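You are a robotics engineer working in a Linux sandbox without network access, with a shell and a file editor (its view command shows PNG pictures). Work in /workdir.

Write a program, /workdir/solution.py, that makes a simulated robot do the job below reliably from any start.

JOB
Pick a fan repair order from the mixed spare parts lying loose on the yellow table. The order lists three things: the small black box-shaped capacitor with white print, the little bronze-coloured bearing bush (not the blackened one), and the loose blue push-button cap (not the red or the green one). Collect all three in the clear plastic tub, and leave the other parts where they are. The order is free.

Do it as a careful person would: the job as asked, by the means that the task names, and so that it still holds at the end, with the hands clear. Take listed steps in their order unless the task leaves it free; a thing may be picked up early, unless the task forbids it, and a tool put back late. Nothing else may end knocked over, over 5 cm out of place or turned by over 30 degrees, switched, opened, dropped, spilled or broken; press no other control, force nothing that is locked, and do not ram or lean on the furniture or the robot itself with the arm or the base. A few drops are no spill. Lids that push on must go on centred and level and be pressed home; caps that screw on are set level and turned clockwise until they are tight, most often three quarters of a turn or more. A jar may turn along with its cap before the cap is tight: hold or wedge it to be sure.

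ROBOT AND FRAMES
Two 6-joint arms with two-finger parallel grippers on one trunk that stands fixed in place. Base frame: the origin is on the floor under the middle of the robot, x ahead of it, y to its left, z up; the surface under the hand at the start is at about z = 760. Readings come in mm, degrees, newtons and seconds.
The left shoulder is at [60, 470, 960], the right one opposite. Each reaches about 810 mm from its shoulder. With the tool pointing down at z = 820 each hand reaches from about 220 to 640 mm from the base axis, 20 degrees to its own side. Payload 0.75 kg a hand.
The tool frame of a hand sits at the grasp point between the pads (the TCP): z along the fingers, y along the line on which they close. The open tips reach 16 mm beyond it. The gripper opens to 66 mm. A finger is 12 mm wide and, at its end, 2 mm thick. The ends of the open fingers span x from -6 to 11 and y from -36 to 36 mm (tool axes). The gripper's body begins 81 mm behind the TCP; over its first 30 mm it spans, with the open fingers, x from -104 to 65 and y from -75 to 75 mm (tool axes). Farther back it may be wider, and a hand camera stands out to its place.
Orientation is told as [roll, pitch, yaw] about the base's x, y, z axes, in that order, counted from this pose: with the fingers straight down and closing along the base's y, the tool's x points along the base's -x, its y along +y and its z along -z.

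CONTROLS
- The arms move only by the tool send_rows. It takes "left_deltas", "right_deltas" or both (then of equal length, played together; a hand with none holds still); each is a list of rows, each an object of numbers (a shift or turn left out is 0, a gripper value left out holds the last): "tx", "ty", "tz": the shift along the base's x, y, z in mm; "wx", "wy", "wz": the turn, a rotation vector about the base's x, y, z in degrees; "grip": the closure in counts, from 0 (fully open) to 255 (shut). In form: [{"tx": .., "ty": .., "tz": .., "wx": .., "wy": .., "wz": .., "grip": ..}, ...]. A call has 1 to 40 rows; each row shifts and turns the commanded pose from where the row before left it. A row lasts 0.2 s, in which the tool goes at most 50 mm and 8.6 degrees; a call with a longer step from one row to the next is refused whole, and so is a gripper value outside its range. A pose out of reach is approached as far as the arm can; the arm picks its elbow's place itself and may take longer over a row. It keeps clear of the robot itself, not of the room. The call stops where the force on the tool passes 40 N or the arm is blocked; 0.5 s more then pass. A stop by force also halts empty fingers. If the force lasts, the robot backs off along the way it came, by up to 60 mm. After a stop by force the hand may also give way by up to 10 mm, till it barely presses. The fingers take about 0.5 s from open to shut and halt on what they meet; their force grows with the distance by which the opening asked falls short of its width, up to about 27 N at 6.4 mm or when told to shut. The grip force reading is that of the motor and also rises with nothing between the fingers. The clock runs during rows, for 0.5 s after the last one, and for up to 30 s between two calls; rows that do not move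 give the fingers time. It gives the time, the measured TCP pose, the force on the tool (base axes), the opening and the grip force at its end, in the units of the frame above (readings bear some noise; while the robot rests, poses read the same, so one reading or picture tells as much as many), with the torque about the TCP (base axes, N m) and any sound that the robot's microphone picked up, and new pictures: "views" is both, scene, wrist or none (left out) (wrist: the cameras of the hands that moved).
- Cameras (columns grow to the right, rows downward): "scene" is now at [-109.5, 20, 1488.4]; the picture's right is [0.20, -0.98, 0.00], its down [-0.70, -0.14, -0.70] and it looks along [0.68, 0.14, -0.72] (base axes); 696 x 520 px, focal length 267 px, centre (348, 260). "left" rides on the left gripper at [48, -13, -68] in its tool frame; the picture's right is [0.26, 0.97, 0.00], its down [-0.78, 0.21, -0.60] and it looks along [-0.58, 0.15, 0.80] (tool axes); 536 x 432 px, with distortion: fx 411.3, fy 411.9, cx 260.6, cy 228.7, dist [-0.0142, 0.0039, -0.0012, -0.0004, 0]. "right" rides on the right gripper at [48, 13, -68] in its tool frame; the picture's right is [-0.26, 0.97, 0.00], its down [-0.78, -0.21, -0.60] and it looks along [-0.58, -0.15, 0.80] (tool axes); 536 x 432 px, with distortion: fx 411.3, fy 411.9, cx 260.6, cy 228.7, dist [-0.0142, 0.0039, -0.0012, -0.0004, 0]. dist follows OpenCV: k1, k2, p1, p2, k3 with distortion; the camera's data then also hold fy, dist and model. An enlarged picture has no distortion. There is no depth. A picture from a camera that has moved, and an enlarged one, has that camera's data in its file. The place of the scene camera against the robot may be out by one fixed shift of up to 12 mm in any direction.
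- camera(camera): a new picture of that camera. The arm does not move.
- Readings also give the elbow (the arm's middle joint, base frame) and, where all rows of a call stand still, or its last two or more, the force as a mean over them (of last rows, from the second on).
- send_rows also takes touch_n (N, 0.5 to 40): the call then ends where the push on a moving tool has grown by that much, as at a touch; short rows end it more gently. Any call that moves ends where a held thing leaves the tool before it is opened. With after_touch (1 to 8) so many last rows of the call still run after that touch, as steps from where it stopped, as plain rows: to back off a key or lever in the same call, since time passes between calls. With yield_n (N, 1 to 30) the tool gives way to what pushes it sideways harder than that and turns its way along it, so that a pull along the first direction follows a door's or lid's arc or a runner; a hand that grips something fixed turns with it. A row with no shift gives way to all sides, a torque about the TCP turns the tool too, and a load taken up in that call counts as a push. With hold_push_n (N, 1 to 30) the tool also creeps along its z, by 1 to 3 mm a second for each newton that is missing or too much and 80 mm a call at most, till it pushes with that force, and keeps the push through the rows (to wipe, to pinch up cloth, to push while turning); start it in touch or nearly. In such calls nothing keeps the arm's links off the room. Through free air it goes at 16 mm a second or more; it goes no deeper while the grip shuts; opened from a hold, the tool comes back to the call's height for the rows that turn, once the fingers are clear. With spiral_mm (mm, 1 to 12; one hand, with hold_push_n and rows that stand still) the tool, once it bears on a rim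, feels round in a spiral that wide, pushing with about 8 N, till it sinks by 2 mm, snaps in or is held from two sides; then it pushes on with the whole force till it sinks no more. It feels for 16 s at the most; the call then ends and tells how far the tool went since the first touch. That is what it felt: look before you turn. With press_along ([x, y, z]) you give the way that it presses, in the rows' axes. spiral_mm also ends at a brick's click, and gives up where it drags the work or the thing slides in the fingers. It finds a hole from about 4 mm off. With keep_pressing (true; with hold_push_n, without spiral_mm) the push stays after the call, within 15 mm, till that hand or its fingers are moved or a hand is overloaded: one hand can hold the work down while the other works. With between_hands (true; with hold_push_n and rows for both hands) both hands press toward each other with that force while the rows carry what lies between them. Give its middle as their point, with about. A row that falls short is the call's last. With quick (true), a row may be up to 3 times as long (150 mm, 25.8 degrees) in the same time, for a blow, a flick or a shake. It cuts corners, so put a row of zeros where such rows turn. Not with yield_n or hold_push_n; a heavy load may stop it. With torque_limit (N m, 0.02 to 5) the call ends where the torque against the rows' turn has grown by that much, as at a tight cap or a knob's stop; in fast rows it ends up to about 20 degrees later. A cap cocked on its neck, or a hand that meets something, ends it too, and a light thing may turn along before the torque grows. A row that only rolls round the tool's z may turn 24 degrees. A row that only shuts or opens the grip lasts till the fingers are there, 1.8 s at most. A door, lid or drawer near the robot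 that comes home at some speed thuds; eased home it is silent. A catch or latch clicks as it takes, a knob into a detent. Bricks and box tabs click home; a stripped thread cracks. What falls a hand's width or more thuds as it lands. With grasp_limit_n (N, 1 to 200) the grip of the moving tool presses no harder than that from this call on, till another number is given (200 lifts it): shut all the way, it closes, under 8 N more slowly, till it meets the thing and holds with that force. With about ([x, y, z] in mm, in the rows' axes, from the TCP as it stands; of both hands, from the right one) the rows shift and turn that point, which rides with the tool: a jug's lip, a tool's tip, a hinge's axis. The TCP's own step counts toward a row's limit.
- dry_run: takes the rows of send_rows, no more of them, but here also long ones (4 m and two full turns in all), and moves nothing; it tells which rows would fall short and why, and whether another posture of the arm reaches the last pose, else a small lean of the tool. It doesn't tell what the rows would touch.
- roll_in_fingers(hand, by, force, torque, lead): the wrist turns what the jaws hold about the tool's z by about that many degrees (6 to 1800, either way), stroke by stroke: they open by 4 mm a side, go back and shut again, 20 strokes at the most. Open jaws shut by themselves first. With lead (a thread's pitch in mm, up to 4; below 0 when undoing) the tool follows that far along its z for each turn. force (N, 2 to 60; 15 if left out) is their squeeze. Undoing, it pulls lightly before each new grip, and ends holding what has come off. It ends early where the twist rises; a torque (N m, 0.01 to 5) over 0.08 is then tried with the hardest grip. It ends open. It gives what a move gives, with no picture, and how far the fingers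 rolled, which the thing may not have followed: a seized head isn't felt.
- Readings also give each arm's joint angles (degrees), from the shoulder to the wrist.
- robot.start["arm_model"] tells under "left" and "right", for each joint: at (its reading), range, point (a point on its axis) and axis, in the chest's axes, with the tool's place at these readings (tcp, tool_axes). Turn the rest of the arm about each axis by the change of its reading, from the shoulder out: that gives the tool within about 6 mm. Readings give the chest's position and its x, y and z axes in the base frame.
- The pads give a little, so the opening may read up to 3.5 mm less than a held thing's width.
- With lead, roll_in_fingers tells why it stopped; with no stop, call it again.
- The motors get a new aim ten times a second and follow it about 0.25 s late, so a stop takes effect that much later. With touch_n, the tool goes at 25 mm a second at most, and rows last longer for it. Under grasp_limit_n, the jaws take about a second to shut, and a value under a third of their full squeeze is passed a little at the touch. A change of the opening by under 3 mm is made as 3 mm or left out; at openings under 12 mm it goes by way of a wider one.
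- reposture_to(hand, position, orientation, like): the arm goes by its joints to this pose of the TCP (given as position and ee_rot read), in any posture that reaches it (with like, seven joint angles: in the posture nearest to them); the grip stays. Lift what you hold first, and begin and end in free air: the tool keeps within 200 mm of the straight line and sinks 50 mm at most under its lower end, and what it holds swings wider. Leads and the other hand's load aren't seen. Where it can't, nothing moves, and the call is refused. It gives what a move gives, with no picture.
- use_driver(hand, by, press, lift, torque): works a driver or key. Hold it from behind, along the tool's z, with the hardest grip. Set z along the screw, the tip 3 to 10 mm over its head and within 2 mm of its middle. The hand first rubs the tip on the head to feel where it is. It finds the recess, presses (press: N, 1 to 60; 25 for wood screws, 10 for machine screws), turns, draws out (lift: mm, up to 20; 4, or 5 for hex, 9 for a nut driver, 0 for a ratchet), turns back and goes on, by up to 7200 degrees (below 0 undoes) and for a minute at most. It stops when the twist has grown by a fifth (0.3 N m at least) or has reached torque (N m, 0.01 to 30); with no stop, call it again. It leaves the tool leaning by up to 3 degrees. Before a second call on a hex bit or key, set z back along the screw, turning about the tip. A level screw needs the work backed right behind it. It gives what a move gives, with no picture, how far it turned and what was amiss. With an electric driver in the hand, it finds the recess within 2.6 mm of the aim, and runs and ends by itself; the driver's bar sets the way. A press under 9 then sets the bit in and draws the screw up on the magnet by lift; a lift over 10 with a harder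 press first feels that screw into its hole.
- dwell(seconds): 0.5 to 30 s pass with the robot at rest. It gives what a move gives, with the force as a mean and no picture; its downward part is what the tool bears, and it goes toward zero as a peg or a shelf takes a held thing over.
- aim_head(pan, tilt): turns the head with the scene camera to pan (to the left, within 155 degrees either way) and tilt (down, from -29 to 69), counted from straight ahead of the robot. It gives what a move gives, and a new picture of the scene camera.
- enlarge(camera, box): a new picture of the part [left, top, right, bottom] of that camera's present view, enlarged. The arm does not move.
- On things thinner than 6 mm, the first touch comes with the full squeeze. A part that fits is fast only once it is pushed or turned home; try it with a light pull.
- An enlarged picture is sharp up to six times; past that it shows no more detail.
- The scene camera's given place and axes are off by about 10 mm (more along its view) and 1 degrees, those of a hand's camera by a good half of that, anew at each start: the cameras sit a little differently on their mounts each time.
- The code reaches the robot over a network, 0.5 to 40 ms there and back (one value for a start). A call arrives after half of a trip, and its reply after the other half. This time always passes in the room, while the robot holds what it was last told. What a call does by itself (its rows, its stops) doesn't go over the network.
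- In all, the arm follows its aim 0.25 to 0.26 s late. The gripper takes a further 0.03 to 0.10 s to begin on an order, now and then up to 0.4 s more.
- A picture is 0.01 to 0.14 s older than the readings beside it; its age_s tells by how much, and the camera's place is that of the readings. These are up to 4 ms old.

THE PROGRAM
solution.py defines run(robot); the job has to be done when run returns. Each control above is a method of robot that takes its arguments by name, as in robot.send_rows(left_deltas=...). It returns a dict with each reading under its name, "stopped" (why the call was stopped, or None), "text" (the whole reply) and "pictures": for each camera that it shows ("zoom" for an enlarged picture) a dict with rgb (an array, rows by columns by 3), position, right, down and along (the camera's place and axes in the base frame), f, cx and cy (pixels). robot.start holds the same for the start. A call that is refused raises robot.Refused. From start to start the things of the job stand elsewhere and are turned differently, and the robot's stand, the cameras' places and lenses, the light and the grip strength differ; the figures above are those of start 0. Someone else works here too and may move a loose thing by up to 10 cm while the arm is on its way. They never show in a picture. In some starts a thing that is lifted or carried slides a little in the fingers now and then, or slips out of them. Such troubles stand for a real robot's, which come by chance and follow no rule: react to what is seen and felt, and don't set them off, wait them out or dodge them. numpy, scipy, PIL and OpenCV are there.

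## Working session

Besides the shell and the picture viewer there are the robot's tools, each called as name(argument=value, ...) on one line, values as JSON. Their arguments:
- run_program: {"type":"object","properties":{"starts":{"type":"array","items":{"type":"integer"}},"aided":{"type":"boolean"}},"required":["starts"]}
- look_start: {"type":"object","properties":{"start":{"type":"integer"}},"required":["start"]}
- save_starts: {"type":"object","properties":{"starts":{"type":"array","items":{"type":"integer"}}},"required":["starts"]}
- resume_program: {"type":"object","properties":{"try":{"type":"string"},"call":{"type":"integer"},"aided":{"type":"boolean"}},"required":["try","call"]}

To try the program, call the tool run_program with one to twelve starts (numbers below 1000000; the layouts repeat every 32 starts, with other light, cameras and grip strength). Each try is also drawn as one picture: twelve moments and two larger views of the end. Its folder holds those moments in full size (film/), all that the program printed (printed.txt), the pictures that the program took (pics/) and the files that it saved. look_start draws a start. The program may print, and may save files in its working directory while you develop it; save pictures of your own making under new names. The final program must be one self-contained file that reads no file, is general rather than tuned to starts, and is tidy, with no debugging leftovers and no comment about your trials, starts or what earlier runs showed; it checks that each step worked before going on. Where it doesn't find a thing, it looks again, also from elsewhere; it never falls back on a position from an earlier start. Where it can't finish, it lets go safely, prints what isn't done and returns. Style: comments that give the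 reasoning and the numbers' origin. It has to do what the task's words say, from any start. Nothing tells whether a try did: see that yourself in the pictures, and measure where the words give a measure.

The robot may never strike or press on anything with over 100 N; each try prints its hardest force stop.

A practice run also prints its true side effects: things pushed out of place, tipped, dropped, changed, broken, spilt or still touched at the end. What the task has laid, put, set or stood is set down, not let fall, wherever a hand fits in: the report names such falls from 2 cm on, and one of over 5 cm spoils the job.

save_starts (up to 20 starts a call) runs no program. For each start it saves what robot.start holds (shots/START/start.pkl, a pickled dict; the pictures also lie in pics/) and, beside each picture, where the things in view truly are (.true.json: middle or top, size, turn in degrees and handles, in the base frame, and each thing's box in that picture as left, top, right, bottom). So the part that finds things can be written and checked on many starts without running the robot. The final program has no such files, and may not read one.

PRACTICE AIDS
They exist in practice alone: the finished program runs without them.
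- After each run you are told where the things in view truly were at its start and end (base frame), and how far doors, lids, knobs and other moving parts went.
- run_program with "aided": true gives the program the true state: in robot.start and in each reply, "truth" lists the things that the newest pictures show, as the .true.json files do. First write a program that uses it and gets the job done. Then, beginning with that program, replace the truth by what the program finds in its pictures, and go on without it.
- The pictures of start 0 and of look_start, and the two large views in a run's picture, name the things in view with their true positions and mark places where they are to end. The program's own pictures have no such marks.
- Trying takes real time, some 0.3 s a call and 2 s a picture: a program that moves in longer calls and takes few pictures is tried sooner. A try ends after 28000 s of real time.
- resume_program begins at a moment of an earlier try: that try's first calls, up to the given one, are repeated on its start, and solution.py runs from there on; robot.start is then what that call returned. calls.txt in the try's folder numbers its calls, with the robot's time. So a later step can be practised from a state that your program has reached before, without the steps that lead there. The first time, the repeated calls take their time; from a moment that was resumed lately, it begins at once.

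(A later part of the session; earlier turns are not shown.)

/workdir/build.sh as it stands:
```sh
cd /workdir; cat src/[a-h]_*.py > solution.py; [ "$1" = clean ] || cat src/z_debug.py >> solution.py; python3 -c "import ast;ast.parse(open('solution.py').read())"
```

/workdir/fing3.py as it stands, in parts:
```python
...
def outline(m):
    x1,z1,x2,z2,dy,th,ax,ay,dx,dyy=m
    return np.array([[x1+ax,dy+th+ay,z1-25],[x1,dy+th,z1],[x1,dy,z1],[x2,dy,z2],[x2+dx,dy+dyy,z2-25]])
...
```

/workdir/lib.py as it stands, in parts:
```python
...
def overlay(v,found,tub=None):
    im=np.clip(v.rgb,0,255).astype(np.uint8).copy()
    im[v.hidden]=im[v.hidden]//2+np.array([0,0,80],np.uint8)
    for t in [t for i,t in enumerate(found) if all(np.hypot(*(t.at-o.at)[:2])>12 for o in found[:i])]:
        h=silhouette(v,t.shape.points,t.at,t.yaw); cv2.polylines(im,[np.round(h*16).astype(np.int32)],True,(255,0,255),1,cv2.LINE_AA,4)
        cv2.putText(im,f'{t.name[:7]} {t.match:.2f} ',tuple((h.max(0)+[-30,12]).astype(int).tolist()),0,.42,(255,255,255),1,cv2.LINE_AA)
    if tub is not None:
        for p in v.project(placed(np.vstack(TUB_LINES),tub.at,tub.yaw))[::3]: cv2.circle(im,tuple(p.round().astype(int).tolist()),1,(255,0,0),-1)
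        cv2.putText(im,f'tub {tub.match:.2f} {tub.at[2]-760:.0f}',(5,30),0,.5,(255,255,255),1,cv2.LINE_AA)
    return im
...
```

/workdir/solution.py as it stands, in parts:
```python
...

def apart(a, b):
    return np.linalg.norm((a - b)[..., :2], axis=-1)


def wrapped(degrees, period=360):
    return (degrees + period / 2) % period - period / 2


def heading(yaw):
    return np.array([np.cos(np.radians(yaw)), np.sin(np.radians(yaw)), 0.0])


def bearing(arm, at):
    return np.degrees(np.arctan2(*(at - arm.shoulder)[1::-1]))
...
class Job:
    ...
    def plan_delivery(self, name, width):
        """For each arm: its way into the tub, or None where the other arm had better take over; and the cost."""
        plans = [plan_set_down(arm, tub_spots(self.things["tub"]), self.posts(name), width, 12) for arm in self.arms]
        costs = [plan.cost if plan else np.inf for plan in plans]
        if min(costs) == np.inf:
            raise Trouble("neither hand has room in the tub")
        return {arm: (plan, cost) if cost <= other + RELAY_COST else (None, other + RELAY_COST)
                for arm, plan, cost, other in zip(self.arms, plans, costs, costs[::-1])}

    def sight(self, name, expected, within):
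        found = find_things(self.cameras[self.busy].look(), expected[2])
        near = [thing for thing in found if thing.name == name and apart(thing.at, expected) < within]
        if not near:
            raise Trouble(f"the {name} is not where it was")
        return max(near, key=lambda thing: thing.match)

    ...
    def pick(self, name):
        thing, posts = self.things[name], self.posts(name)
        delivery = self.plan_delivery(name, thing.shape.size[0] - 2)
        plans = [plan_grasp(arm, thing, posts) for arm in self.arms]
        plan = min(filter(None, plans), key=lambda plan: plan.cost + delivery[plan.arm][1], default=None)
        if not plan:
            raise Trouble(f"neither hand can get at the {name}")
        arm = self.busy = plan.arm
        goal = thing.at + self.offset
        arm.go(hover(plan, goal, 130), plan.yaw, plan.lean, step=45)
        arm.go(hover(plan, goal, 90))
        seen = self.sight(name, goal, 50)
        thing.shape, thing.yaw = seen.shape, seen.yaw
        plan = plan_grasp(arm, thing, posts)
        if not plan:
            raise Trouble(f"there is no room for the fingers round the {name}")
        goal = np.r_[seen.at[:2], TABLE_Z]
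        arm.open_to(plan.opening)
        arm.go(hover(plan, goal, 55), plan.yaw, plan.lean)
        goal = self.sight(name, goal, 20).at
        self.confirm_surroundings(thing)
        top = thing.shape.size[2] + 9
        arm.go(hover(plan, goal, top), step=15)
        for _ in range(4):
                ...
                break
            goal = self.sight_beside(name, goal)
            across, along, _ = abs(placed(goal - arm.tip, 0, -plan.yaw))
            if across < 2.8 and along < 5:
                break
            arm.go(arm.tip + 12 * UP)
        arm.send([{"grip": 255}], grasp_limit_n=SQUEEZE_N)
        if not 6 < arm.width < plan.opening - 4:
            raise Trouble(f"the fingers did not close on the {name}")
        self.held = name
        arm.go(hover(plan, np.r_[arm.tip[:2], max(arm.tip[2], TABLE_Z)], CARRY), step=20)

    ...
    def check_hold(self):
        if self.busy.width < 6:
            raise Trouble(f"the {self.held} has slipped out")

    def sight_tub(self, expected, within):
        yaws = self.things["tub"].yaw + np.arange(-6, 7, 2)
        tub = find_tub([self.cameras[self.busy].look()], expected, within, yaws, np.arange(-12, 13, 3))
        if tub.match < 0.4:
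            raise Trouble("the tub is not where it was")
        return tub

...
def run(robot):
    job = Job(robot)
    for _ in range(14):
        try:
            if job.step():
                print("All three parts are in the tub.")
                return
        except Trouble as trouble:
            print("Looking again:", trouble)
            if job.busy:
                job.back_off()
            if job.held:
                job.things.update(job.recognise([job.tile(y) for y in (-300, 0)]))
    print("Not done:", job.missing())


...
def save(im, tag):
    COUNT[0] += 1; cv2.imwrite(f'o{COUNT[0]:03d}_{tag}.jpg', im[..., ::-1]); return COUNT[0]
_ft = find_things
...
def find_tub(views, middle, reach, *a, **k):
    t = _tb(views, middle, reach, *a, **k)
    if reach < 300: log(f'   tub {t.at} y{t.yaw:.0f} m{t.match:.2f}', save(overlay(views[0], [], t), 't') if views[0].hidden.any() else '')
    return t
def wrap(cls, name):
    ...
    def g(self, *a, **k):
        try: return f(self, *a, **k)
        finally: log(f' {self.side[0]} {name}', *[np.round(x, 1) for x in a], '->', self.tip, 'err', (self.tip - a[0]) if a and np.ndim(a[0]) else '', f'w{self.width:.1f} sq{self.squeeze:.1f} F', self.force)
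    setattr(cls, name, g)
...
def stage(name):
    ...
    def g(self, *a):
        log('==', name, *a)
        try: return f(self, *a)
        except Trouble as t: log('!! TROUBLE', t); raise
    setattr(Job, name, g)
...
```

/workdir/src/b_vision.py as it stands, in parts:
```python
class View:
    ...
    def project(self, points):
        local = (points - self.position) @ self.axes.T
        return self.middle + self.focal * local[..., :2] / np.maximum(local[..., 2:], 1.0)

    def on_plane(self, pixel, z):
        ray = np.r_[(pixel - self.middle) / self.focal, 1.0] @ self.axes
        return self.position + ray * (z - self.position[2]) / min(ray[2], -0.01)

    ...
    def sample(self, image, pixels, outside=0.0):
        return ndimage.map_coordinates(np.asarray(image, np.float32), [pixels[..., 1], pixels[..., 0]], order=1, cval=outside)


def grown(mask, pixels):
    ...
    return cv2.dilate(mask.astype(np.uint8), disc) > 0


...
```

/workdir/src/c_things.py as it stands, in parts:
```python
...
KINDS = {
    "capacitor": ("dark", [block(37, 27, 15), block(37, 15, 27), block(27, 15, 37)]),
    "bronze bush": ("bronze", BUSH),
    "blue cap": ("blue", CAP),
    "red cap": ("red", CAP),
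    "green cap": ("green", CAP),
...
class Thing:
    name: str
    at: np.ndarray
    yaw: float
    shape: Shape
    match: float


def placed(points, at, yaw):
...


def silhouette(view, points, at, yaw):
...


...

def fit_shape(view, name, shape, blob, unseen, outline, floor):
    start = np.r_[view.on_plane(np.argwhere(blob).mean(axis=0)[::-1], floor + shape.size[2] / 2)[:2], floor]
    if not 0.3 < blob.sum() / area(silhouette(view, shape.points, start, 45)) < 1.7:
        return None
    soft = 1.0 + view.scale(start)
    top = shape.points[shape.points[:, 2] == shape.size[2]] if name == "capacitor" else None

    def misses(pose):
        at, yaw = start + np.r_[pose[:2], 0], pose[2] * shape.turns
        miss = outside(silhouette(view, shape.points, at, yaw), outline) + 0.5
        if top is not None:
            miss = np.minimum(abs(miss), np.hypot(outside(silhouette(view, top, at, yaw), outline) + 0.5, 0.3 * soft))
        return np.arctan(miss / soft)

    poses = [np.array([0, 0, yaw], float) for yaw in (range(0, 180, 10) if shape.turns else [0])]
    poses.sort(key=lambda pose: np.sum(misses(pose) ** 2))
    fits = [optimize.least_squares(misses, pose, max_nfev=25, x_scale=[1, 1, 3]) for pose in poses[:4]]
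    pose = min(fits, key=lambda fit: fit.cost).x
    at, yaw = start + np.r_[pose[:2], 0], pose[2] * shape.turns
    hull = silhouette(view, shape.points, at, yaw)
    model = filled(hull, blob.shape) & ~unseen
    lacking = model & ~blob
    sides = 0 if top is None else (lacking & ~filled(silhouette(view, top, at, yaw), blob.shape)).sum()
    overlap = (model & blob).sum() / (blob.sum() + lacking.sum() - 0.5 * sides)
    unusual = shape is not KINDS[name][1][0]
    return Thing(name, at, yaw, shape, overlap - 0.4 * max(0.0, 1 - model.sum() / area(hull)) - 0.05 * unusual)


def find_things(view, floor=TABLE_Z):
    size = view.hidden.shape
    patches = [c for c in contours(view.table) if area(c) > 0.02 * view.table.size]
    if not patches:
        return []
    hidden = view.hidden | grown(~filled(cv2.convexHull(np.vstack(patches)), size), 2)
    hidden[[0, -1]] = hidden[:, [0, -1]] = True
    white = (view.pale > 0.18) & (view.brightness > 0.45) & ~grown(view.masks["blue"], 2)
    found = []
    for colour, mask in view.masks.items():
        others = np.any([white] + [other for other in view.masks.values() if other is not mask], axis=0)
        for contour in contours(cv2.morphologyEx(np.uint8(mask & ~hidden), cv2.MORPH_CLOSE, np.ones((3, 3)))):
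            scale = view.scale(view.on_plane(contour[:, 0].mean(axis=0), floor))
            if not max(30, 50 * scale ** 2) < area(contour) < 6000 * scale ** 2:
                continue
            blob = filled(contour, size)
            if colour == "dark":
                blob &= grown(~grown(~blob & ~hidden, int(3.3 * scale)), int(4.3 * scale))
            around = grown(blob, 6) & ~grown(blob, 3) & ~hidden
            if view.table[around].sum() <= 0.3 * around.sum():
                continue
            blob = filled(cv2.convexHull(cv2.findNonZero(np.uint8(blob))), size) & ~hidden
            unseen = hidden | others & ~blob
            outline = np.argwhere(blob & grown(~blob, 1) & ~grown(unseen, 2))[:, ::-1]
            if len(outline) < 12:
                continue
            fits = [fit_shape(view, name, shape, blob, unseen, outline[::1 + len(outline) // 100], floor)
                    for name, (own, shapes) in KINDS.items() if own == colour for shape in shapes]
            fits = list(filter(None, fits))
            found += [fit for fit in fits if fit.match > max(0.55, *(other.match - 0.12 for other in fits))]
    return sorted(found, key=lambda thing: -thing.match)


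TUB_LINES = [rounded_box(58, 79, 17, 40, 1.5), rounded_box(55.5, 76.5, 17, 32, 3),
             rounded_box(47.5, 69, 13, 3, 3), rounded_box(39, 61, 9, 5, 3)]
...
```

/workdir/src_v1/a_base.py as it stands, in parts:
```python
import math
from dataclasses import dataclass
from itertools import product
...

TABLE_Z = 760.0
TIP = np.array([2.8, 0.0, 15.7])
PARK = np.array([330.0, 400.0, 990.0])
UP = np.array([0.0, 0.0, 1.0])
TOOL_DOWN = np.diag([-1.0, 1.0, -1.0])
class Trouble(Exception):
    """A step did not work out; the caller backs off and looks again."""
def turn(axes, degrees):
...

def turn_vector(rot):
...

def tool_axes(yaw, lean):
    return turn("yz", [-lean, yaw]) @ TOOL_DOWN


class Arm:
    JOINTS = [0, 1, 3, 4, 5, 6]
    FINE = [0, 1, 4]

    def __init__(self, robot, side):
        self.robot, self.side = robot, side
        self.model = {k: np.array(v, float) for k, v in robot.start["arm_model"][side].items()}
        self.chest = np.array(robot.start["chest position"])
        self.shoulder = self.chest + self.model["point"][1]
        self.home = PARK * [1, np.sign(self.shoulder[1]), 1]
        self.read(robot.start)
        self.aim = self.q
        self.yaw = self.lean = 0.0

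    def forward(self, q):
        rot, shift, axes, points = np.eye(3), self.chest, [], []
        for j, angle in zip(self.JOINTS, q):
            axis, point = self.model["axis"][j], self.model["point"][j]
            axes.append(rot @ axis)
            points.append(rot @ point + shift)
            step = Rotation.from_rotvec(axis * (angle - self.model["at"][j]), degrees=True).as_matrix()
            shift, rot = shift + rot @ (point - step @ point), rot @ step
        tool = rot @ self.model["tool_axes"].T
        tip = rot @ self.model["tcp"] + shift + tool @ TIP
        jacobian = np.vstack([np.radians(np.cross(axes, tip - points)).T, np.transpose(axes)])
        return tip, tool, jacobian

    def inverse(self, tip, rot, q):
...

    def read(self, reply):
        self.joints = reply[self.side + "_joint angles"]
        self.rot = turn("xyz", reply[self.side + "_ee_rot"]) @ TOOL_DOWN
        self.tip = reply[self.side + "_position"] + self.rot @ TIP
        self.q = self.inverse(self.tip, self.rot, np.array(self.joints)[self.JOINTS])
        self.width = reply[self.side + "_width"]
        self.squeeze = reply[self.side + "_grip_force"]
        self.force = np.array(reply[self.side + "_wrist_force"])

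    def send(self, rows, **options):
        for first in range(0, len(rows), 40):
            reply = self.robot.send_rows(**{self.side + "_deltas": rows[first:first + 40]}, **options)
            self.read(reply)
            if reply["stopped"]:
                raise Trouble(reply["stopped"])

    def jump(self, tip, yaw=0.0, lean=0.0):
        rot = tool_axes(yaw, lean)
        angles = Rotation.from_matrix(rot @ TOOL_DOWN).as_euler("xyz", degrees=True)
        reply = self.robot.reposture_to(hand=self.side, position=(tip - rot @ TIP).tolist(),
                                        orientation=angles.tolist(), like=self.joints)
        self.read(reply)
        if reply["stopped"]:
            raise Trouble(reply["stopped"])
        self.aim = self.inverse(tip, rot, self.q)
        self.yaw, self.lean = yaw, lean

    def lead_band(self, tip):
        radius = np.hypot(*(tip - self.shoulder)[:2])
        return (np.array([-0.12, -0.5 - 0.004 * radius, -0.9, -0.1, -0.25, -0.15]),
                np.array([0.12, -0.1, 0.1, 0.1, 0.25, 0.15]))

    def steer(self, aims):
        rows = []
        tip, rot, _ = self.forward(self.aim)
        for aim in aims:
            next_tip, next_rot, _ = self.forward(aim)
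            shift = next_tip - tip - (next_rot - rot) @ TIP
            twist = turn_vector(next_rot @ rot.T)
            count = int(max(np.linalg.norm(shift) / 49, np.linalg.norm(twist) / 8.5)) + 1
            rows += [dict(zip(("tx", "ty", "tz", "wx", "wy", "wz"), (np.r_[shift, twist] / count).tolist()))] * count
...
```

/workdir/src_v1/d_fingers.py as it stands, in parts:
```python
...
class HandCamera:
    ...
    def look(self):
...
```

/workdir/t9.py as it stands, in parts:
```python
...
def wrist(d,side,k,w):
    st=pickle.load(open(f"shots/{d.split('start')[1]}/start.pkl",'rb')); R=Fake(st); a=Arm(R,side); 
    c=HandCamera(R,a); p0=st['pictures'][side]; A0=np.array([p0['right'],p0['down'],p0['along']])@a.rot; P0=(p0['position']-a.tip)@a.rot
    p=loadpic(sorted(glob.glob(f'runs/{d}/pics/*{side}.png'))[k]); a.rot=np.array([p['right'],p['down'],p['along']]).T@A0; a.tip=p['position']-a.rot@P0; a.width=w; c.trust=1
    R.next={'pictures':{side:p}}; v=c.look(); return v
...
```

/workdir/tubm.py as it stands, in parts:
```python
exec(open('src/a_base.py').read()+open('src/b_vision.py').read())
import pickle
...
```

```bash
cd /workdir && python3 - <<'EOF'
s=open('src/a_base.py').read()
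head=s[:s.index('class Arm:')].replace("TABLE_Z = 760.0","TABLE_Z = 761.0")
head=head.replace('''def tool_axes(yaw, lean):''','''def apart(a, b):
    return np.linalg.norm((a - b)[..., :2], axis=-1)


def wrapped(degrees, period=360):
    return (degrees + period / 2) % period - period / 2


def heading(yaw):
    return np.array([np.cos(np.radians(yaw)), np.sin(np.radians(yaw)), 0.0])


def tool_axes(yaw, lean):''')
body=s[s.index('    def forward(self, q):'):s.index('    def read(self, reply):')]
arm='''class Arm:
    JOINTS = [0, 1, 3, 4, 5, 6]
    WAIST, SHOULDER, PITCH = 0, 1, 4

    def __init__(self, robot, side):
        self.robot, self.side = robot, side
        self.model = {k: np.array(v, float) for k, v in robot.start["arm_model"][side].items()}
        self.chest = np.array(robot.start["chest position"])
        self.shoulder = self.chest + self.model["point"][1]
        self.outward = np.sign(self.shoulder[1])
        self.home = PARK * [1, self.outward, 1]
        self.yaw = 0.0
        self.read(robot.start)
        self.aim = None

'''+body+'''    def read(self, reply):
        self.joints = reply[self.side + "_joint angles"]
        self.rot = turn("xyz", reply[self.side + "_ee_rot"]) @ TOOL_DOWN
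        self.tip = reply[self.side + "_position"] + self.rot @ TIP
        self.yaw += wrapped(np.degrees(np.arctan2(-self.rot[0, 1], self.rot[1, 1])) - self.yaw)
        self.lean = np.degrees(np.arcsin(self.rot[:, 2] @ heading(self.yaw)))
        self.q = self.inverse(self.tip, self.rot, np.array(self.joints)[self.JOINTS])
        self.width = reply[self.side + "_width"]
        self.lift_force = reply[self.side + "_wrist_force"][2]

    def call(self, control, **arguments):
        aim, self.aim = self.aim, None
        try:
            reply = control(**arguments)
        except self.robot.Refused as refusal:
            raise Trouble(str(refusal)) from None
        self.read(reply)
        if reply["stopped"]:
            raise Trouble(reply["stopped"])
        self.aim = aim

    def send(self, rows, **options):
        for first in range(0, len(rows), 40):
            self.call(self.robot.send_rows, **{self.side + "_deltas": rows[first:first + 40]}, **options)

    def jump(self, tip, yaw=0.0, lean=0.0):
        rot = tool_axes(yaw, lean)
        angles = Rotation.from_matrix(rot @ TOOL_DOWN).as_euler("xyz", degrees=True)
        self.call(self.robot.reposture_to, hand=self.side, position=(tip - rot @ TIP).tolist(),
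                  orientation=angles.tolist(), like=self.joints)
        self.aim = self.inverse(tip, rot, self.q)

    def lead_band(self, tip):
        return (np.array([-0.12, -0.5 - 0.004 * apart(tip, self.shoulder), -0.9, -0.1, -0.25, -0.15]),
                np.array([0.12, -0.1, 0.1, 0.1, 0.25, 0.15]))

    def steer(self, aims):
        rows = []
        tip, rot, _ = self.forward(self.aim)
        for aim in aims:
            next_tip, next_rot, _ = self.forward(aim)
            shift = next_tip - tip - (next_rot - rot) @ TIP
            twist = turn_vector(next_rot @ rot.T)
            count = int(max(np.linalg.norm(shift) / 49, np.linalg.norm(twist) / 8.5)) + 1
            rows += [dict(zip(("tx", "ty", "tz", "wx", "wy", "wz"), (np.r_[shift, twist] / count).tolist()))] * count
            tip, rot = next_tip, next_rot
        self.aim = aims[-1]
        self.send(rows)

    def go(self, goal, yaw, lean, step=30.0):
        start, end = np.r_[self.tip, self.yaw, self.lean], np.r_[goal, yaw, lean]
        count = int(1.3 * max(np.linalg.norm((end - start)[:3]) / step, np.linalg.norm((end - start)[3:]) / 7)) + 1
        q, lead, aims = self.q, self.aim - self.q, []
        for k in np.arange(1, count + 1) / count:
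            pose = start + (end - start) * (k - 0.3 * np.sin(2 * np.pi * k) / (2 * np.pi))
            next_q = self.inverse(pose[:3], tool_axes(*pose[3:]), q)
            low, high = self.lead_band(pose[:3])
            lead = np.where(next_q - q > 0.05, high, np.where(next_q - q < -0.05, low, np.clip(lead, low, high)))
            q = next_q
            aims.append(q + lead)
        self.steer(aims)

    def rise(self, height):
        if self.aim is None:
            self.send([{"tz": max(TABLE_Z + 100 - self.tip[2], 0.0) / 5}] * 5)
            self.jump(self.tip + 10 * UP, self.yaw, self.lean)
        elif self.tip[2] < TABLE_Z + height - 5:
            self.go(np.r_[self.tip[:2], TABLE_Z + height], self.yaw, self.lean, step=15)

    def creep(self, sideways, down=0.0):
        joints = [self.WAIST, self.PITCH] + [self.SHOULDER] * (down > 0)
        step = np.zeros(6)
        step[joints] = np.linalg.solve(self.forward(self.q)[2][:len(joints), joints], np.r_[sideways[:2], -down][:len(joints)])
        old, (low, high) = self.aim - self.q, self.lead_band(self.tip)
        lead = np.where(step > 0.1, np.maximum(old, high), np.where(step < -0.1, np.minimum(old, low), old))
        lead[self.SHOULDER] = max(old[self.SHOULDER], -0.3) if down else (low + high)[self.SHOULDER] / 2
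        self.steer([self.q + step + lead])

    def align(self, goal):
        for _ in range(4):
            if apart(goal, self.tip) > 1.0:
                self.creep(goal - self.tip)

    def lower(self, goal):
        heights, forces = [np.inf, self.tip[2]], [5.0]
        while self.tip[2] > goal[2] + 1.5:
            self.creep(0.4 * (goal - self.tip), 2.5)
            heights.append(self.tip[2])
            pushed = self.lift_force - np.median(forces)
            if pushed > 12 or pushed > 4.5 and heights[-2] - heights[-1] < 0.7 or heights[-3] - heights[-1] < 1.4:
                self.creep(np.zeros(2))
                return True
            forces.append(self.lift_force)
        return False

    def open_to(self, width):
        self.send([{"grip": float(np.clip(255 * (1 - width / 66), 0, 255))}])
'''
open('src/a_base.py','w').write(head+arm)

s=open('src/c_things.py').read()
s=s.replace('''    shape: Shape
    match: float
''','''    shape: Shape
    match: float
''')
s=s.replace("def fit_shape(view, name, shape, blob, unseen, outline, floor):\n    start = np.r_[view.on_plane(np.argwhere(blob).mean(axis=0)[::-1], floor + shape.size[2] / 2)[:2], floor]",
"def fit_shape(view, name, shape, blob, unseen, outline):\n    start = np.r_[view.on_plane(np.argwhere(blob).mean(axis=0)[::-1], TABLE_Z + shape.size[2] / 2)[:2], TABLE_Z]")
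s=s.replace("def find_things(view, floor=TABLE_Z):","def find_things(view, names=KINDS):")
s=s.replace("    for colour, mask in view.masks.items():\n        others","    for colour in sorted({KINDS[name][0] for name in names}):\n        mask = view.masks[colour]\n        others")
s=s.replace("contour[:, 0].mean(axis=0), floor))","contour[:, 0].mean(axis=0), TABLE_Z))")
a=s.index("            fits = [fit_shape(view"); b=s.index("TUB_LINES = [")
s=s[:a]+'''            found += [fit_shape(view, name, shape, blob, unseen, outline[::1 + len(outline) // 100])
                      for name in names if KINDS[name][0] == colour for shape in KINDS[name][1]]
    return [thing for thing in found if thing and thing.match > 0.55]


def told_apart(found):
    things = {}
    for thing in sorted(found, key=lambda thing: -thing.match):
        rivals = [other for other in things.values() if KINDS[other.name][0] == KINDS[thing.name][0]]
        if thing.match > 0.7 and thing.name not in things and all(
                apart(thing.at, other.at) > 0.4 * (thing.shape.size[1] + other.shape.size[1]) for other in rivals):
            things[thing.name] = thing
    return things


'''+s[b:]
open('src/c_things.py','w').write(s)
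EOF
cat > src/e_plan.py <<'EOF'


WRIST = 216.0


@dataclass
class Plan:
    cost: float
    arm: Arm
    at: np.ndarray
    yaw: float
    lean: float
    opening: float
    load: float = 0.0

    def hand_points(self):
        fingers = [(x, sign * (self.opening / 2 + y), -h) for h in (0, 9, 18, 27, 36, 45, 56) for sign in (-1, 1)
                   for x in (-5.5 - 0.35 * h, 0, 5.5 + 0.21 * h) for y in (0, 2 + 0.45 * h)]
        camera = [(x, y, z) for x, z in ((35, -76), (48, -70), (60, -78)) for y in (-24, -8, 8, 24)]
        body = [(x, y, -97) for x in (-107, 62) for y in range(-75, 76, 15)]
        held = [(x, y * (self.opening / 2 - 5), 0) for x in (-self.load, self.load) for y in (-1, 0, 1) if self.load]
        return np.array(fingers + camera + body + held) @ tool_axes(self.yaw, self.lean).T + self.at

    def like(self, other):
        return (self.arm is other.arm and apart(self.at, other.at) < 20
                and abs(self.yaw - other.yaw) < 20 and abs(self.lean - other.lean) < 10)


def bearing(arm, at):
    return np.degrees(np.arctan2(*(at - arm.shoulder)[1::-1]))


def inside(tub, at, margin=0.0):
    return bool(np.all(abs(placed(at - tub.at, 0, -tub.yaw)[:2]) < np.array([52, 74]) + margin))


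def posts_of(thing):
    """Rows of x, y, radius and height."""
    if thing.name == "tub":
        rings = [(TUB_LINES[0][::4], 3, 40), (TUB_LINES[2][::2], 0, 12)]
    elif thing.shape.turns:
        half = thing.shape.size[:2] / 2 + thing.shape.tabs - 4
        grid = [(x, y, 0) for x in np.linspace(-half[0], half[0], 5) for y in np.linspace(-half[1], half[1], 5)]
        rings = [(np.array(grid), 4.5, thing.shape.size[2])]
    else:
        rings = [(np.zeros((1, 3)), thing.shape.size[0] / 2, thing.shape.size[2])]
    return np.vstack([np.c_[placed(points, thing.at, thing.yaw)[:, :2], np.tile([radius, top], (len(points), 1))]
                      for points, radius, top in rings])


def stance_cost(arm, at, yaw, lean):
    x, y, _ = at - arm.shoulder
    swing = abs(wrapped(yaw - math.degrees(math.atan2(y, x))))
    back = WRIST * math.sin(math.radians(lean))
    reach = math.hypot(x - back * math.cos(math.radians(yaw)), y - back * math.sin(math.radians(yaw)))
    if not 170 < reach < 580 or swing > 115:
        return np.inf
    return 0.03 * swing + 0.1 * lean + 0.006 * lean ** 2 + 0.02 * max(0.0, reach - 545, 220 - reach) ** 2


class Planner:
    def __init__(self, posts, failed):
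        self.posts, self.failed = posts, failed

    def room(self, points):
        posts = self.posts[apart(self.posts, points[:1, [0, 1, 2, 2]]) < 200]
        beside = distance.cdist(points[:, :2], posts[:, :2]) - posts[:, 2]
        above = points[:, 2:] - TABLE_Z - posts[:, 3]
        return np.maximum(beside, above).min(initial=50.0)

    def cheapest(self, plans, wanted):
        best = None
        for plan in sorted(plans, key=lambda plan: plan.cost):
            if plan.cost >= (best.cost if best else np.inf):
                break
            room = self.room(plan.hand_points())
            plan.cost += 60 * max(0.0, 1 - room / wanted) ** 2 + 12 * sum(map(plan.like, self.failed))
            if room > 0 and (not best or plan.cost < best.cost):
                best = plan
        return best

    def grasp(self, arm, thing):
        shape, radial = thing.shape, bearing(arm, thing.at)
        if shape.turns:
            grips = [(thing.yaw + 90 * (axis + 1) + half, shape.size[axis] + 2 * shape.tabs[axis], 2 * shape.tabs[axis])
                     for axis in (0, 1) for half in (0, 180)]
        else:
            grips = [(radial + swing, shape.size[0], 0) for swing in range(-105, 106, 15)]
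        plans = []
        for (yaw, width, awkward), lean, spare in product(grips, (0, 7, 14, 20, 25, 30, 35), (18, 10)):
            yaw = radial + wrapped(yaw - radial)
            at = thing.at + 5 * np.tan(np.radians(lean)) * heading(yaw)
            sight = at + np.linspace([15, 0, -28], [45, 0, -84], 8) @ tool_axes(yaw, lean).T
            cost = stance_cost(arm, at, yaw, lean) + awkward + 0.5 * (18 - spare) + 0.15 * lean
            plans.append(Plan(cost + 6 * (self.room(sight) < 8), arm, at, yaw, lean, width + spare))
        return self.cheapest(plans, 12)

    def set_down(self, arm, spots, width, wanted):
        plans = []
        for at, cost in spots:
            for yaw, lean in product(bearing(arm, at) + np.array([-25, 0, 25]), range(0, 51, 5)):
                plans.append(Plan(cost + stance_cost(arm, at, yaw, lean), arm, at, yaw, lean, width + 9, 22 if width > 22 else 8))
        return self.cheapest(plans, wanted)

    def into_tub(self, arm, tub, width):
        spots = [(placed(np.array([x, y, drop]), tub.at, tub.yaw), 0.1 * (56 - abs(y)) + 2 * drop)
                 for x in range(-32, 33, 8) for y in range(-56, 57, 8) for drop in (0, 13)]
        return self.set_down(arm, spots, width, 12)

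    def onto_table(self, arm, tub, width, near, slack):
        spots = [np.array([x, y, TABLE_Z]) for x in range(250, 520, 15) for y in range(-510, 400, 15)]
        spots = [(at, 0.1 * max(0.0, apart(at, near) - slack)) for at in spots if not (tub and inside(tub, at, 25))]
        return self.set_down(arm, spots, width, 40)
EOF
cat > src/f_job.py <<'EOF'


ORDER = ("capacitor", "bronze bush", "blue cap")
CARRY = 58.0
SQUEEZE_N = 15.0
RELAY_COST = 25.0
ROUNDS = 16


def recognise(views):
    things = told_apart(thing for view in views for thing in find_things(view))
    tub = find_tub(views, np.array([450, -100, TABLE_Z]), 400, range(0, 180, 4), cell=2, least=0.5)
    tub = find_tub(views, tub.at, 6, tub.yaw + np.arange(-3, 4), cell=1, least=0.5)
    if tub.match > 0.33:
        things["tub"] = tub
    return things


def hover(plan, goal, height):
    back = max(0.0, height - 25) * (np.tan(np.radians(plan.lean)) + 0.3)
    return goal + height * UP - back * heading(plan.yaw)


class Job:
    def __init__(self, robot):
        self.robot = robot
        self.arms = [Arm(robot, side) for side in ("left", "right")]
        self.cameras = {arm: HandCamera(robot, arm) for arm in self.arms}
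        self.scene = robot.aim_head(pan=0, tilt=52)["pictures"]["scene"]
        self.things = {}
        self.clutter = np.zeros((0, 4))
        self.offset = np.zeros(3)
        self.busy = self.held = self.plan = None
        self.failed = []

    def tile(self, y):
        corners = np.array([(x, y + side, z) for x in (190, 700) for side in (-240, 240) for z in (TABLE_Z, TABLE_Z + 40)])
        pixels = View(self.scene).project(corners)
        box = np.clip([pixels.min(axis=0), pixels.max(axis=0)], 0, self.scene["rgb"].shape[1::-1]).ravel()
        return View(self.robot.enlarge(camera="scene", box=box.astype(int).tolist())["pictures"]["zoom"])

    def survey(self):
        views = [self.tile(y) for y in (-400, -100, 200)]
        self.things = recognise(views)
        if self.held:
            return
        if self.unseen():
            self.search()
        grid = np.mgrid[190:760:10, -650:451:10, TABLE_Z:TABLE_Z + 1][..., 0].transpose(1, 2, 0)
        bare = sum(view.sample(grown(view.table, 5), view.project(grid)) for view in views) > 0
        for thing in self.things.values():
            bare |= apart(grid, thing.at) < (110 if thing.name == "tub" else thing.shape.size.sum() / 2)
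        self.clutter = np.c_[grid[~bare][:, :2], np.zeros((~bare).sum()), np.full((~bare).sum(), 30)]

    def search(self):
        tub = self.things.get("tub")
        spots = [np.array([x, y, TABLE_Z]) for y in (-30, -260, -500, 220) for x in (300, 430, 560)]
        for spot in ([tub.at + self.offset] if tub else []) + spots:
            arm = min(self.arms, key=lambda arm: apart(spot, arm.shoulder))
            if arm is not self.busy:
                self.stand_clear()
            self.busy, yaw, away = arm, bearing(arm, spot), apart(spot, arm.shoulder) - 50
            reach = np.clip(away, 220, 530)
            arm.go(arm.shoulder * [1, 1, 0] + reach * heading(yaw) + (TABLE_Z + 170) * UP, yaw,
                   np.degrees(np.arctan2(away - reach, 200)), step=45)
            seen = recognise([self.cameras[arm].look()])
            shift = tub.at - seen["tub"].at if tub and "tub" in seen else -self.offset
            for name in self.unseen() & seen.keys():
                self.things[name] = replace(seen[name], at=seen[name].at + shift)
            if not self.unseen():
                break
        self.stand_clear()

    def unseen(self):
        return {*ORDER, "tub"} - self.things.keys()

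    def collected(self, name):
        return {name, "tub"} <= self.things.keys() and inside(self.things["tub"], self.things[name].at)

    def missing(self):
        return [name for name in ORDER if not self.collected(name)]

    def planner(self, name):
        posts = [posts_of(thing) - np.array([0, 0, 4, 0]) * (other in ORDER and self.collected(other))
                 for other, thing in self.things.items() if other != name]
        return Planner(np.vstack(posts + [self.clutter]), self.failed)

    def plan_delivery(self, name, width):
        """For each arm: its way into the tub, or None where the other arm had better take over; and the cost."""
        plans = [self.planner(name).into_tub(arm, self.things["tub"], width) for arm in self.arms]
        costs = [plan.cost if plan else np.inf for plan in plans]
        if min(costs) == np.inf:
            raise Trouble("neither hand has room in the tub")
        return {arm: (plan, cost) if cost <= other + RELAY_COST else (None, other + RELAY_COST)
                for arm, plan, cost, other in zip(self.arms, plans, costs, costs[::-1])}

    def sight(self, name, expected, within):
        near = [thing for thing in find_things(self.cameras[self.busy].look(), [name]) if apart(thing.at, expected) < within]
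        if not near:
            raise Trouble(f"the {name} is not where it was")
        return max(near, key=lambda thing: thing.match).at

    def check_surroundings(self, name):
        for other, thing in recognise([self.tile(self.plan.at[1])]).items():
            if other != name and thing.match > (0.42 if other == "tub" else 0.85):
                self.things[other] = thing
        if self.planner(name).room(self.plan.hand_points()) < -2:
            raise Trouble(f"something has been put beside the {name}")

    def pick(self, name):
        thing = self.things[name]
        delivery = self.plan_delivery(name, thing.shape.size[0] - 2)
        plans = [self.planner(name).grasp(arm, thing) for arm in self.arms]
        plan = self.plan = min(filter(None, plans), key=lambda plan: plan.cost + delivery[plan.arm][1], default=None)
        if not plan:
            raise Trouble(f"neither hand can get at the {name}")
        arm = self.busy = plan.arm
        arm.go(hover(plan, plan.at + self.offset, 125), plan.yaw, plan.lean, step=45)
        arm.go(hover(plan, plan.at + self.offset, 90), plan.yaw, plan.lean)
        seen = told_apart(find_things(self.cameras[arm].look())).get(name)
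        if not seen or apart(seen.at, thing.at + self.offset) > 45:
            raise Trouble(f"the {name} is not where it was")
        thing.shape, thing.yaw = seen.shape, seen.yaw
        plan = self.plan = self.planner(name).grasp(arm, thing)
        if not plan:
            raise Trouble(f"there is no room for the fingers round the {name}")
        ahead = plan.at - thing.at
        arm.open_to(plan.opening)
        arm.go(hover(plan, seen.at + ahead, 55), plan.yaw, plan.lean)
        at = self.sight(name, seen.at, 15)
        self.check_surroundings(name)
        arm.go(at + ahead + (thing.shape.size[2] + 10) * UP, plan.yaw, plan.lean, step=15)
        for _ in range(3):
            at = self.sight(name, at, 12)
            miss = apart(at + ahead, arm.tip)
            arm.align(at + ahead)
            if miss < 4:
                break
        self.offset = at - thing.at
        if not arm.lower(at + ahead - 14 * UP) or arm.tip[2] > TABLE_Z + 8:
            raise Trouble(f"the fingers did not come down on the table beside the {name}")
        self.grip(name)
        arm.rise(CARRY)

    def grip(self, name):
        arm = self.busy
        arm.send([{"grip": 255}], grasp_limit_n=SQUEEZE_N)
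        if not 6 < arm.width < self.plan.opening - 4:
            arm.open_to(self.plan.opening)
            raise Trouble(f"the fingers did not close on the {name}")
        self.held = name

    def carry(self, at, yaw, lean):
        arm = self.busy
        arm.go(np.r_[at[:2], TABLE_Z + CARRY + 4 + 0.2 * max(lean, arm.lean)], yaw, lean)
        if arm.width < 6:
            raise Trouble(f"the {self.held} has slipped out")

    def sight_tub(self, expected, within):
        yaws = self.things["tub"].yaw + np.arange(-6, 7, 2)
        return find_tub([self.cameras[self.busy].look()], expected * [1, 1, 0] + TABLE_Z * UP, within, yaws, np.arange(-6, 10, 3))

    def deliver(self):
        arm, tub = self.busy, self.things.get("tub")
        plan = self.plan = tub and self.plan_delivery(self.held, arm.width)[arm][0]
        if not plan:
            return self.put_on_table(self.arms[arm is self.arms[0]].shoulder, 520)
        steep = min(plan.lean, 20)
        back = 25 + WRIST * (np.sin(np.radians(plan.lean)) - np.sin(np.radians(steep)))
        self.carry(plan.at + self.offset - back * heading(plan.yaw), plan.yaw, steep)
        seen = self.sight_tub(tub.at + self.offset, 35)
        if seen.match < 0.4:
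            raise Trouble("the tub is not where it was")
        goal = plan.at + (seen.at - tub.at) * [1, 1, 0]
        self.carry(goal, plan.yaw, plan.lean)
        again = self.sight_tub(seen.at, 12)
        if again.match < 0.25:
            raise Trouble("the tub is not where it was")
        self.set_down(goal)

    def put_on_table(self, near, slack):
        arm = self.busy
        plan = self.plan = self.planner(self.held).onto_table(arm, self.things.get("tub"), arm.width, near, slack)
        if not plan:
            raise Trouble("there is no free spot on the table")
        self.carry(plan.at + self.offset, plan.yaw, plan.lean)
        self.set_down(plan.at + self.offset)

    def set_down(self, goal):
        arm = self.busy
        arm.align(goal)
        hanging = goal[2] > TABLE_Z + 1
        touched = arm.lower(goal + (4 if hanging else -14) * UP)
        if not (touched or hanging) or arm.tip[2] > TABLE_Z + 28:
            raise Trouble(f"the {self.held} did not come down on a floor")
        arm.open_to(arm.width + 9)
        self.held = None

    def stand_clear(self):
        for arm in self.arms:
            if arm is self.busy:
                arm.rise(CARRY)
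                arm.go(arm.tip * [0.7, 0.7, 0] + arm.home * [0.3, 0.3, 0] + (TABLE_Z + 170) * UP, arm.yaw, min(arm.lean, 25), step=45)
                arm.go(arm.home, 0, 0, step=45)
            if arm is self.busy or arm.aim is None:
                arm.jump(arm.home)
                arm.open_to(66)
        self.busy = None

    def make_way(self):
        arm = self.busy
        if not self.held or arm.width < 6:
            self.held = None
            return self.stand_clear()
        arm.rise(CARRY)
        plan = self.planner(self.held).onto_table(arm, None, arm.width, np.array([400, arm.tip[1] + 280 * arm.outward, 0]), 0)
        if plan:
            self.carry(plan.at + self.offset, plan.yaw, plan.lean)

    def round(self):
        self.plan = None
        self.make_way()
        self.survey()
        if not self.missing() and not self.held:
            return True
        if not self.held:
            names = [name for name in self.missing() if name in self.things]
            if not names or "tub" not in self.things:
                raise Trouble("cannot see the " + " and the ".join(sorted(self.unseen())))
            self.pick(names[0])
        self.deliver()
        return False


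def run(robot):
    job = Job(robot)
    for _ in range(ROUNDS):
        try:
            if job.round():
                print("All three parts are in the tub.")
                return
        except Trouble as trouble:
            print("Looking again:", trouble)
            job.failed += [job.plan] if job.plan else []
    print("Not done:", job.missing())
EOF
sed -i 's/^from dataclasses import dataclass$/from dataclasses import dataclass, replace/' src/a_base.py
cat > src/z_debug.py <<'EOF'


# ---- debugging wrappers ----
import pickle, time
np.set_printoptions(precision=1, suppress=True, linewidth=200)
LOGF = open('log.txt', 'w'); COUNT = [0]; STATE = {}
def log(*a): print(*a, file=LOGF, flush=True)
def overlay(v, found, tub=None):
    im = np.clip(v.rgb, 0, 255).astype(np.uint8).copy()
    im[v.hidden] = im[v.hidden] // 2 + np.array([0, 0, 60], np.uint8)
    for t in found:
        h = silhouette(v, t.shape.points, t.at, t.yaw); cv2.polylines(im, [np.round(h * 16).astype(np.int32)], True, (255, 0, 255), 1, cv2.LINE_AA, 4)
        cv2.putText(im, f'{t.name[:7]} {t.match:.2f}', tuple((h.max(0) + [-30, 12]).astype(int).tolist()), 0, .45, (255, 255, 255), 1, cv2.LINE_AA)
    if tub is not None:
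        for p in v.project(placed(np.vstack(TUB_LINES), tub.at, tub.yaw))[::3]:
            if abs(p).max() < 2000: cv2.circle(im, tuple(p.round().astype(int).tolist()), 1, (255, 0, 0), -1)
        cv2.putText(im, f'tub {tub.match:.2f} {tub.at[2]-761:.0f}', (5, 30), 0, .5, (255, 255, 255), 1, cv2.LINE_AA)
    return im
def save(im, tag):
    COUNT[0] += 1; cv2.imwrite(f'o{COUNT[0]:03d}_{tag}.jpg', im[..., ::-1]); return COUNT[0]
def brief(t): return f'{t.name[:7]} {t.at[:2]} y{t.yaw:.0f} m{t.match:.2f}' + ('' if t.shape is None or t.shape is KINDS[t.name][1][0] else ' ODD')
_ft = find_things
def find_things(view, names=KINDS):
    f = _ft(view, names); g = sorted(f, key=lambda t: -t.match); g = [t for i, t in enumerate(g) if all(apart(t.at, o.at) > 12 for o in g[:i])]
    n = save(overlay(view, g), 'w' if view.hidden.any() else 's')
    if view.hidden.any(): log(f'   #{n}', [brief(t) for t in g])
    return f
_rc = recognise
def recognise(views):
    t = _rc(views); log(f'   rec #{COUNT[0]}', [brief(x) for x in t.values()]); return t
_tb = find_tub
def find_tub(views, middle, reach, *a, **k):
    t = _tb(views, middle, reach, *a, **k)
    if reach < 300 and views[0].hidden.any(): log(f'   tub {t.at} y{t.yaw:.0f} m{t.match:.2f}', '#%d' % save(overlay(views[0], [], t), 't'))
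    return t
_rd = Arm.read
def rd(self, reply):
    _rd(self, reply); self.force = np.array(reply[self.side + '_wrist_force']); self.squeeze = reply[self.side + '_grip_force']
Arm.read = rd
def truth(robot, tag):
    if 'truth' in robot.start and STATE.get('stage') in ('deliver', 'grip'):
        T = robot.camera(camera='scene')['truth']; T = T if isinstance(T, list) else T.get('things', T)
        log('     TRUE', tag, [f"{t['name'][:9]} {np.array(t.get('centre', t.get('top')))} y{t.get('yaw')} t{t.get('tilt')}" for t in T if any(k in t['name'] for k in ('tub', 'capacitor', 'blue', 'bush'))])
def wrap(cls, name):
    f = getattr(cls, name)
    def g(self, *a, **k):
        r = None
        try:
            r = f(self, *a, **k); return r
        finally:
            log(f' {self.side[0]} {name}', *[np.round(x, 1) for x in a], '->', r, self.tip, 'err', (self.tip - a[0]) if a and np.ndim(a[0]) else '', f'w{self.width:.1f} sq{self.squeeze:.1f} F', self.force)
            truth(self.robot, name)
    setattr(cls, name, g)
for n in ('go', 'align', 'lower', 'open_to', 'jump'): wrap(Arm, n)
_send = Arm.send
def send(self, rows, **o):
    try: _send(self, rows, **o)
    finally:
        if len(rows) == 1: log(f'      . {self.tip} w{self.width:.1f} F {self.force} lead {None if self.aim is None else self.aim - self.q}')
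Arm.send = send
_ch = Planner.cheapest
def ch(self, *a):
    p = _ch(self, *a)
    log('  plan', p and f'{p.arm.side} c{p.cost:.0f} at {p.at} yaw {p.yaw:.0f} lean {p.lean} open {p.opening:.0f} room {self.room(p.hand_points()):.1f}'); return p
Planner.cheapest = ch
_cal = HandCamera.calibrate
def cal(self, v):
    _cal(self, v); log('  calib', self.arm.side, self.place, round(self.trust, 2))
HandCamera.calibrate = cal
_gr = Job.grip
def gr(self, name):
    arm = self.busy; f = sorted(find_things(self.cameras[arm].look(), [name]), key=lambda t: apart(t.at, arm.tip))
    if f: log('  STAT touch', name, f'z {arm.tip[2]:.1f} lean {arm.lean:.0f}', 'off', placed(f[0].at - arm.tip, 0, -arm.yaw)[:2], f'm{f[0].match:.2f}')
    _gr(self, name); log('  STAT width', name, round(arm.width, 1))
Job.grip = gr
def stage(name):
    f = getattr(Job, name)
    def g(self, *a):
        log('==', name, *a); STATE['stage'] = name
        try: return f(self, *a)
        except Trouble as t: log('!! TROUBLE', name, t); raise
    setattr(Job, name, g)
for n in ('pick', 'deliver', 'survey', 'search', 'make_way', 'put_on_table'): stage(n)
EOF
sh build.sh; python3 - <<'EOF'
import json,pickle
j=json.load(open('/workdir/shots/0/pics/000_scene.true.json')); print(type(j), j if isinstance(j,list) else j.keys()); print(str(j)[:1500])
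s=pickle.load(open('/workdir/shots/0/start.pkl','rb')); print(s['arm_model']['left']['range'])
EOF
```

```text
<class 'dict'> dict_keys(['time_s', 'things'])
{'time_s': 0.0, 'things': [{'name': 'run capacitor', 'centre': [439.0, -142.0, 767.0], 'size': [37.0, 35.0, 15.0], 'yaw': 152.0, 'tilt': 0, 'foot_top_z': [760.0, 775.0], 'box': [420, 295, 434, 308]}, {'name': 'parts tub', 'centre': [460.0, 12.0, 780.0], 'size': [120.0, 164.0, 40.0], 'yaw': 90.0, 'tilt': 0, 'foot_top_z': [760.0, 800.0], 'box': [360, 264, 402, 310]}, {'name': 'bronze bearing bush', 'centre': [341.0, 104.0, 765.0], 'size': [15.0, 15.0, 11.0], 'yaw': -48.0, 'tilt': 0, 'foot_top_z': [760.0, 771.0]}, {'name': 'spare key cap', 'centre': [276.0, -24.0, 769.0], 'size': [15.0, 14.0, 18.0], 'yaw': -92.0, 'tilt': 0, 'foot_top_z': [760.0, 778.0], 'box': [385, 337, 390, 344]}, {'name': 'spare key cap', 'centre': [305.0, -120.0, 769.0], 'size': [15.0, 14.0, 18.0], 'yaw': -90.0, 'tilt': 0, 'foot_top_z': [760.0, 778.0], 'box': [418, 333, 424, 340]}, {'name': 'blackened worn bush', 'centre': [325.0, 180.0, 765.0], 'size': [15.0, 15.0, 11.0], 'yaw': -90.0, 'tilt': 0, 'foot_top_z': [760.0, 771.0]}, {'name': 'spare key cap', 'centre': [445.0, -240.0, 769.0], 'size': [15.0, 14.0, 18.0], 'yaw': -90.0, 'tilt': 0, 'foot_top_z': [760.0, 778.0], 'box': [455, 301, 461, 308]}, {'name': 'guard nut', 'centre': [480.0, 200.0, 766.0], 'size': [67.0, 67.0, 13.0], 'yaw': -90.0, 'tilt': 0, 'foot_top_z': [760.0, 773.0], 'box': [320, 270, 339, 286]}, {'name': 'spinner knob', 'centre': [440.0, -350.0, 773.0], 'size': [41.0, 40.0, 27.0], 'yaw': -90.0, 'tilt': 0, 'foot_top_z': [760.0, 787.0], 'box':
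[[-175.0, 175.0], [-104.0, 70.0], [0.0, 0.0], [2.0, 178.0], [-175.0, 175.0], [-105.0, 126.0], [-175.0, 175.0]]
```

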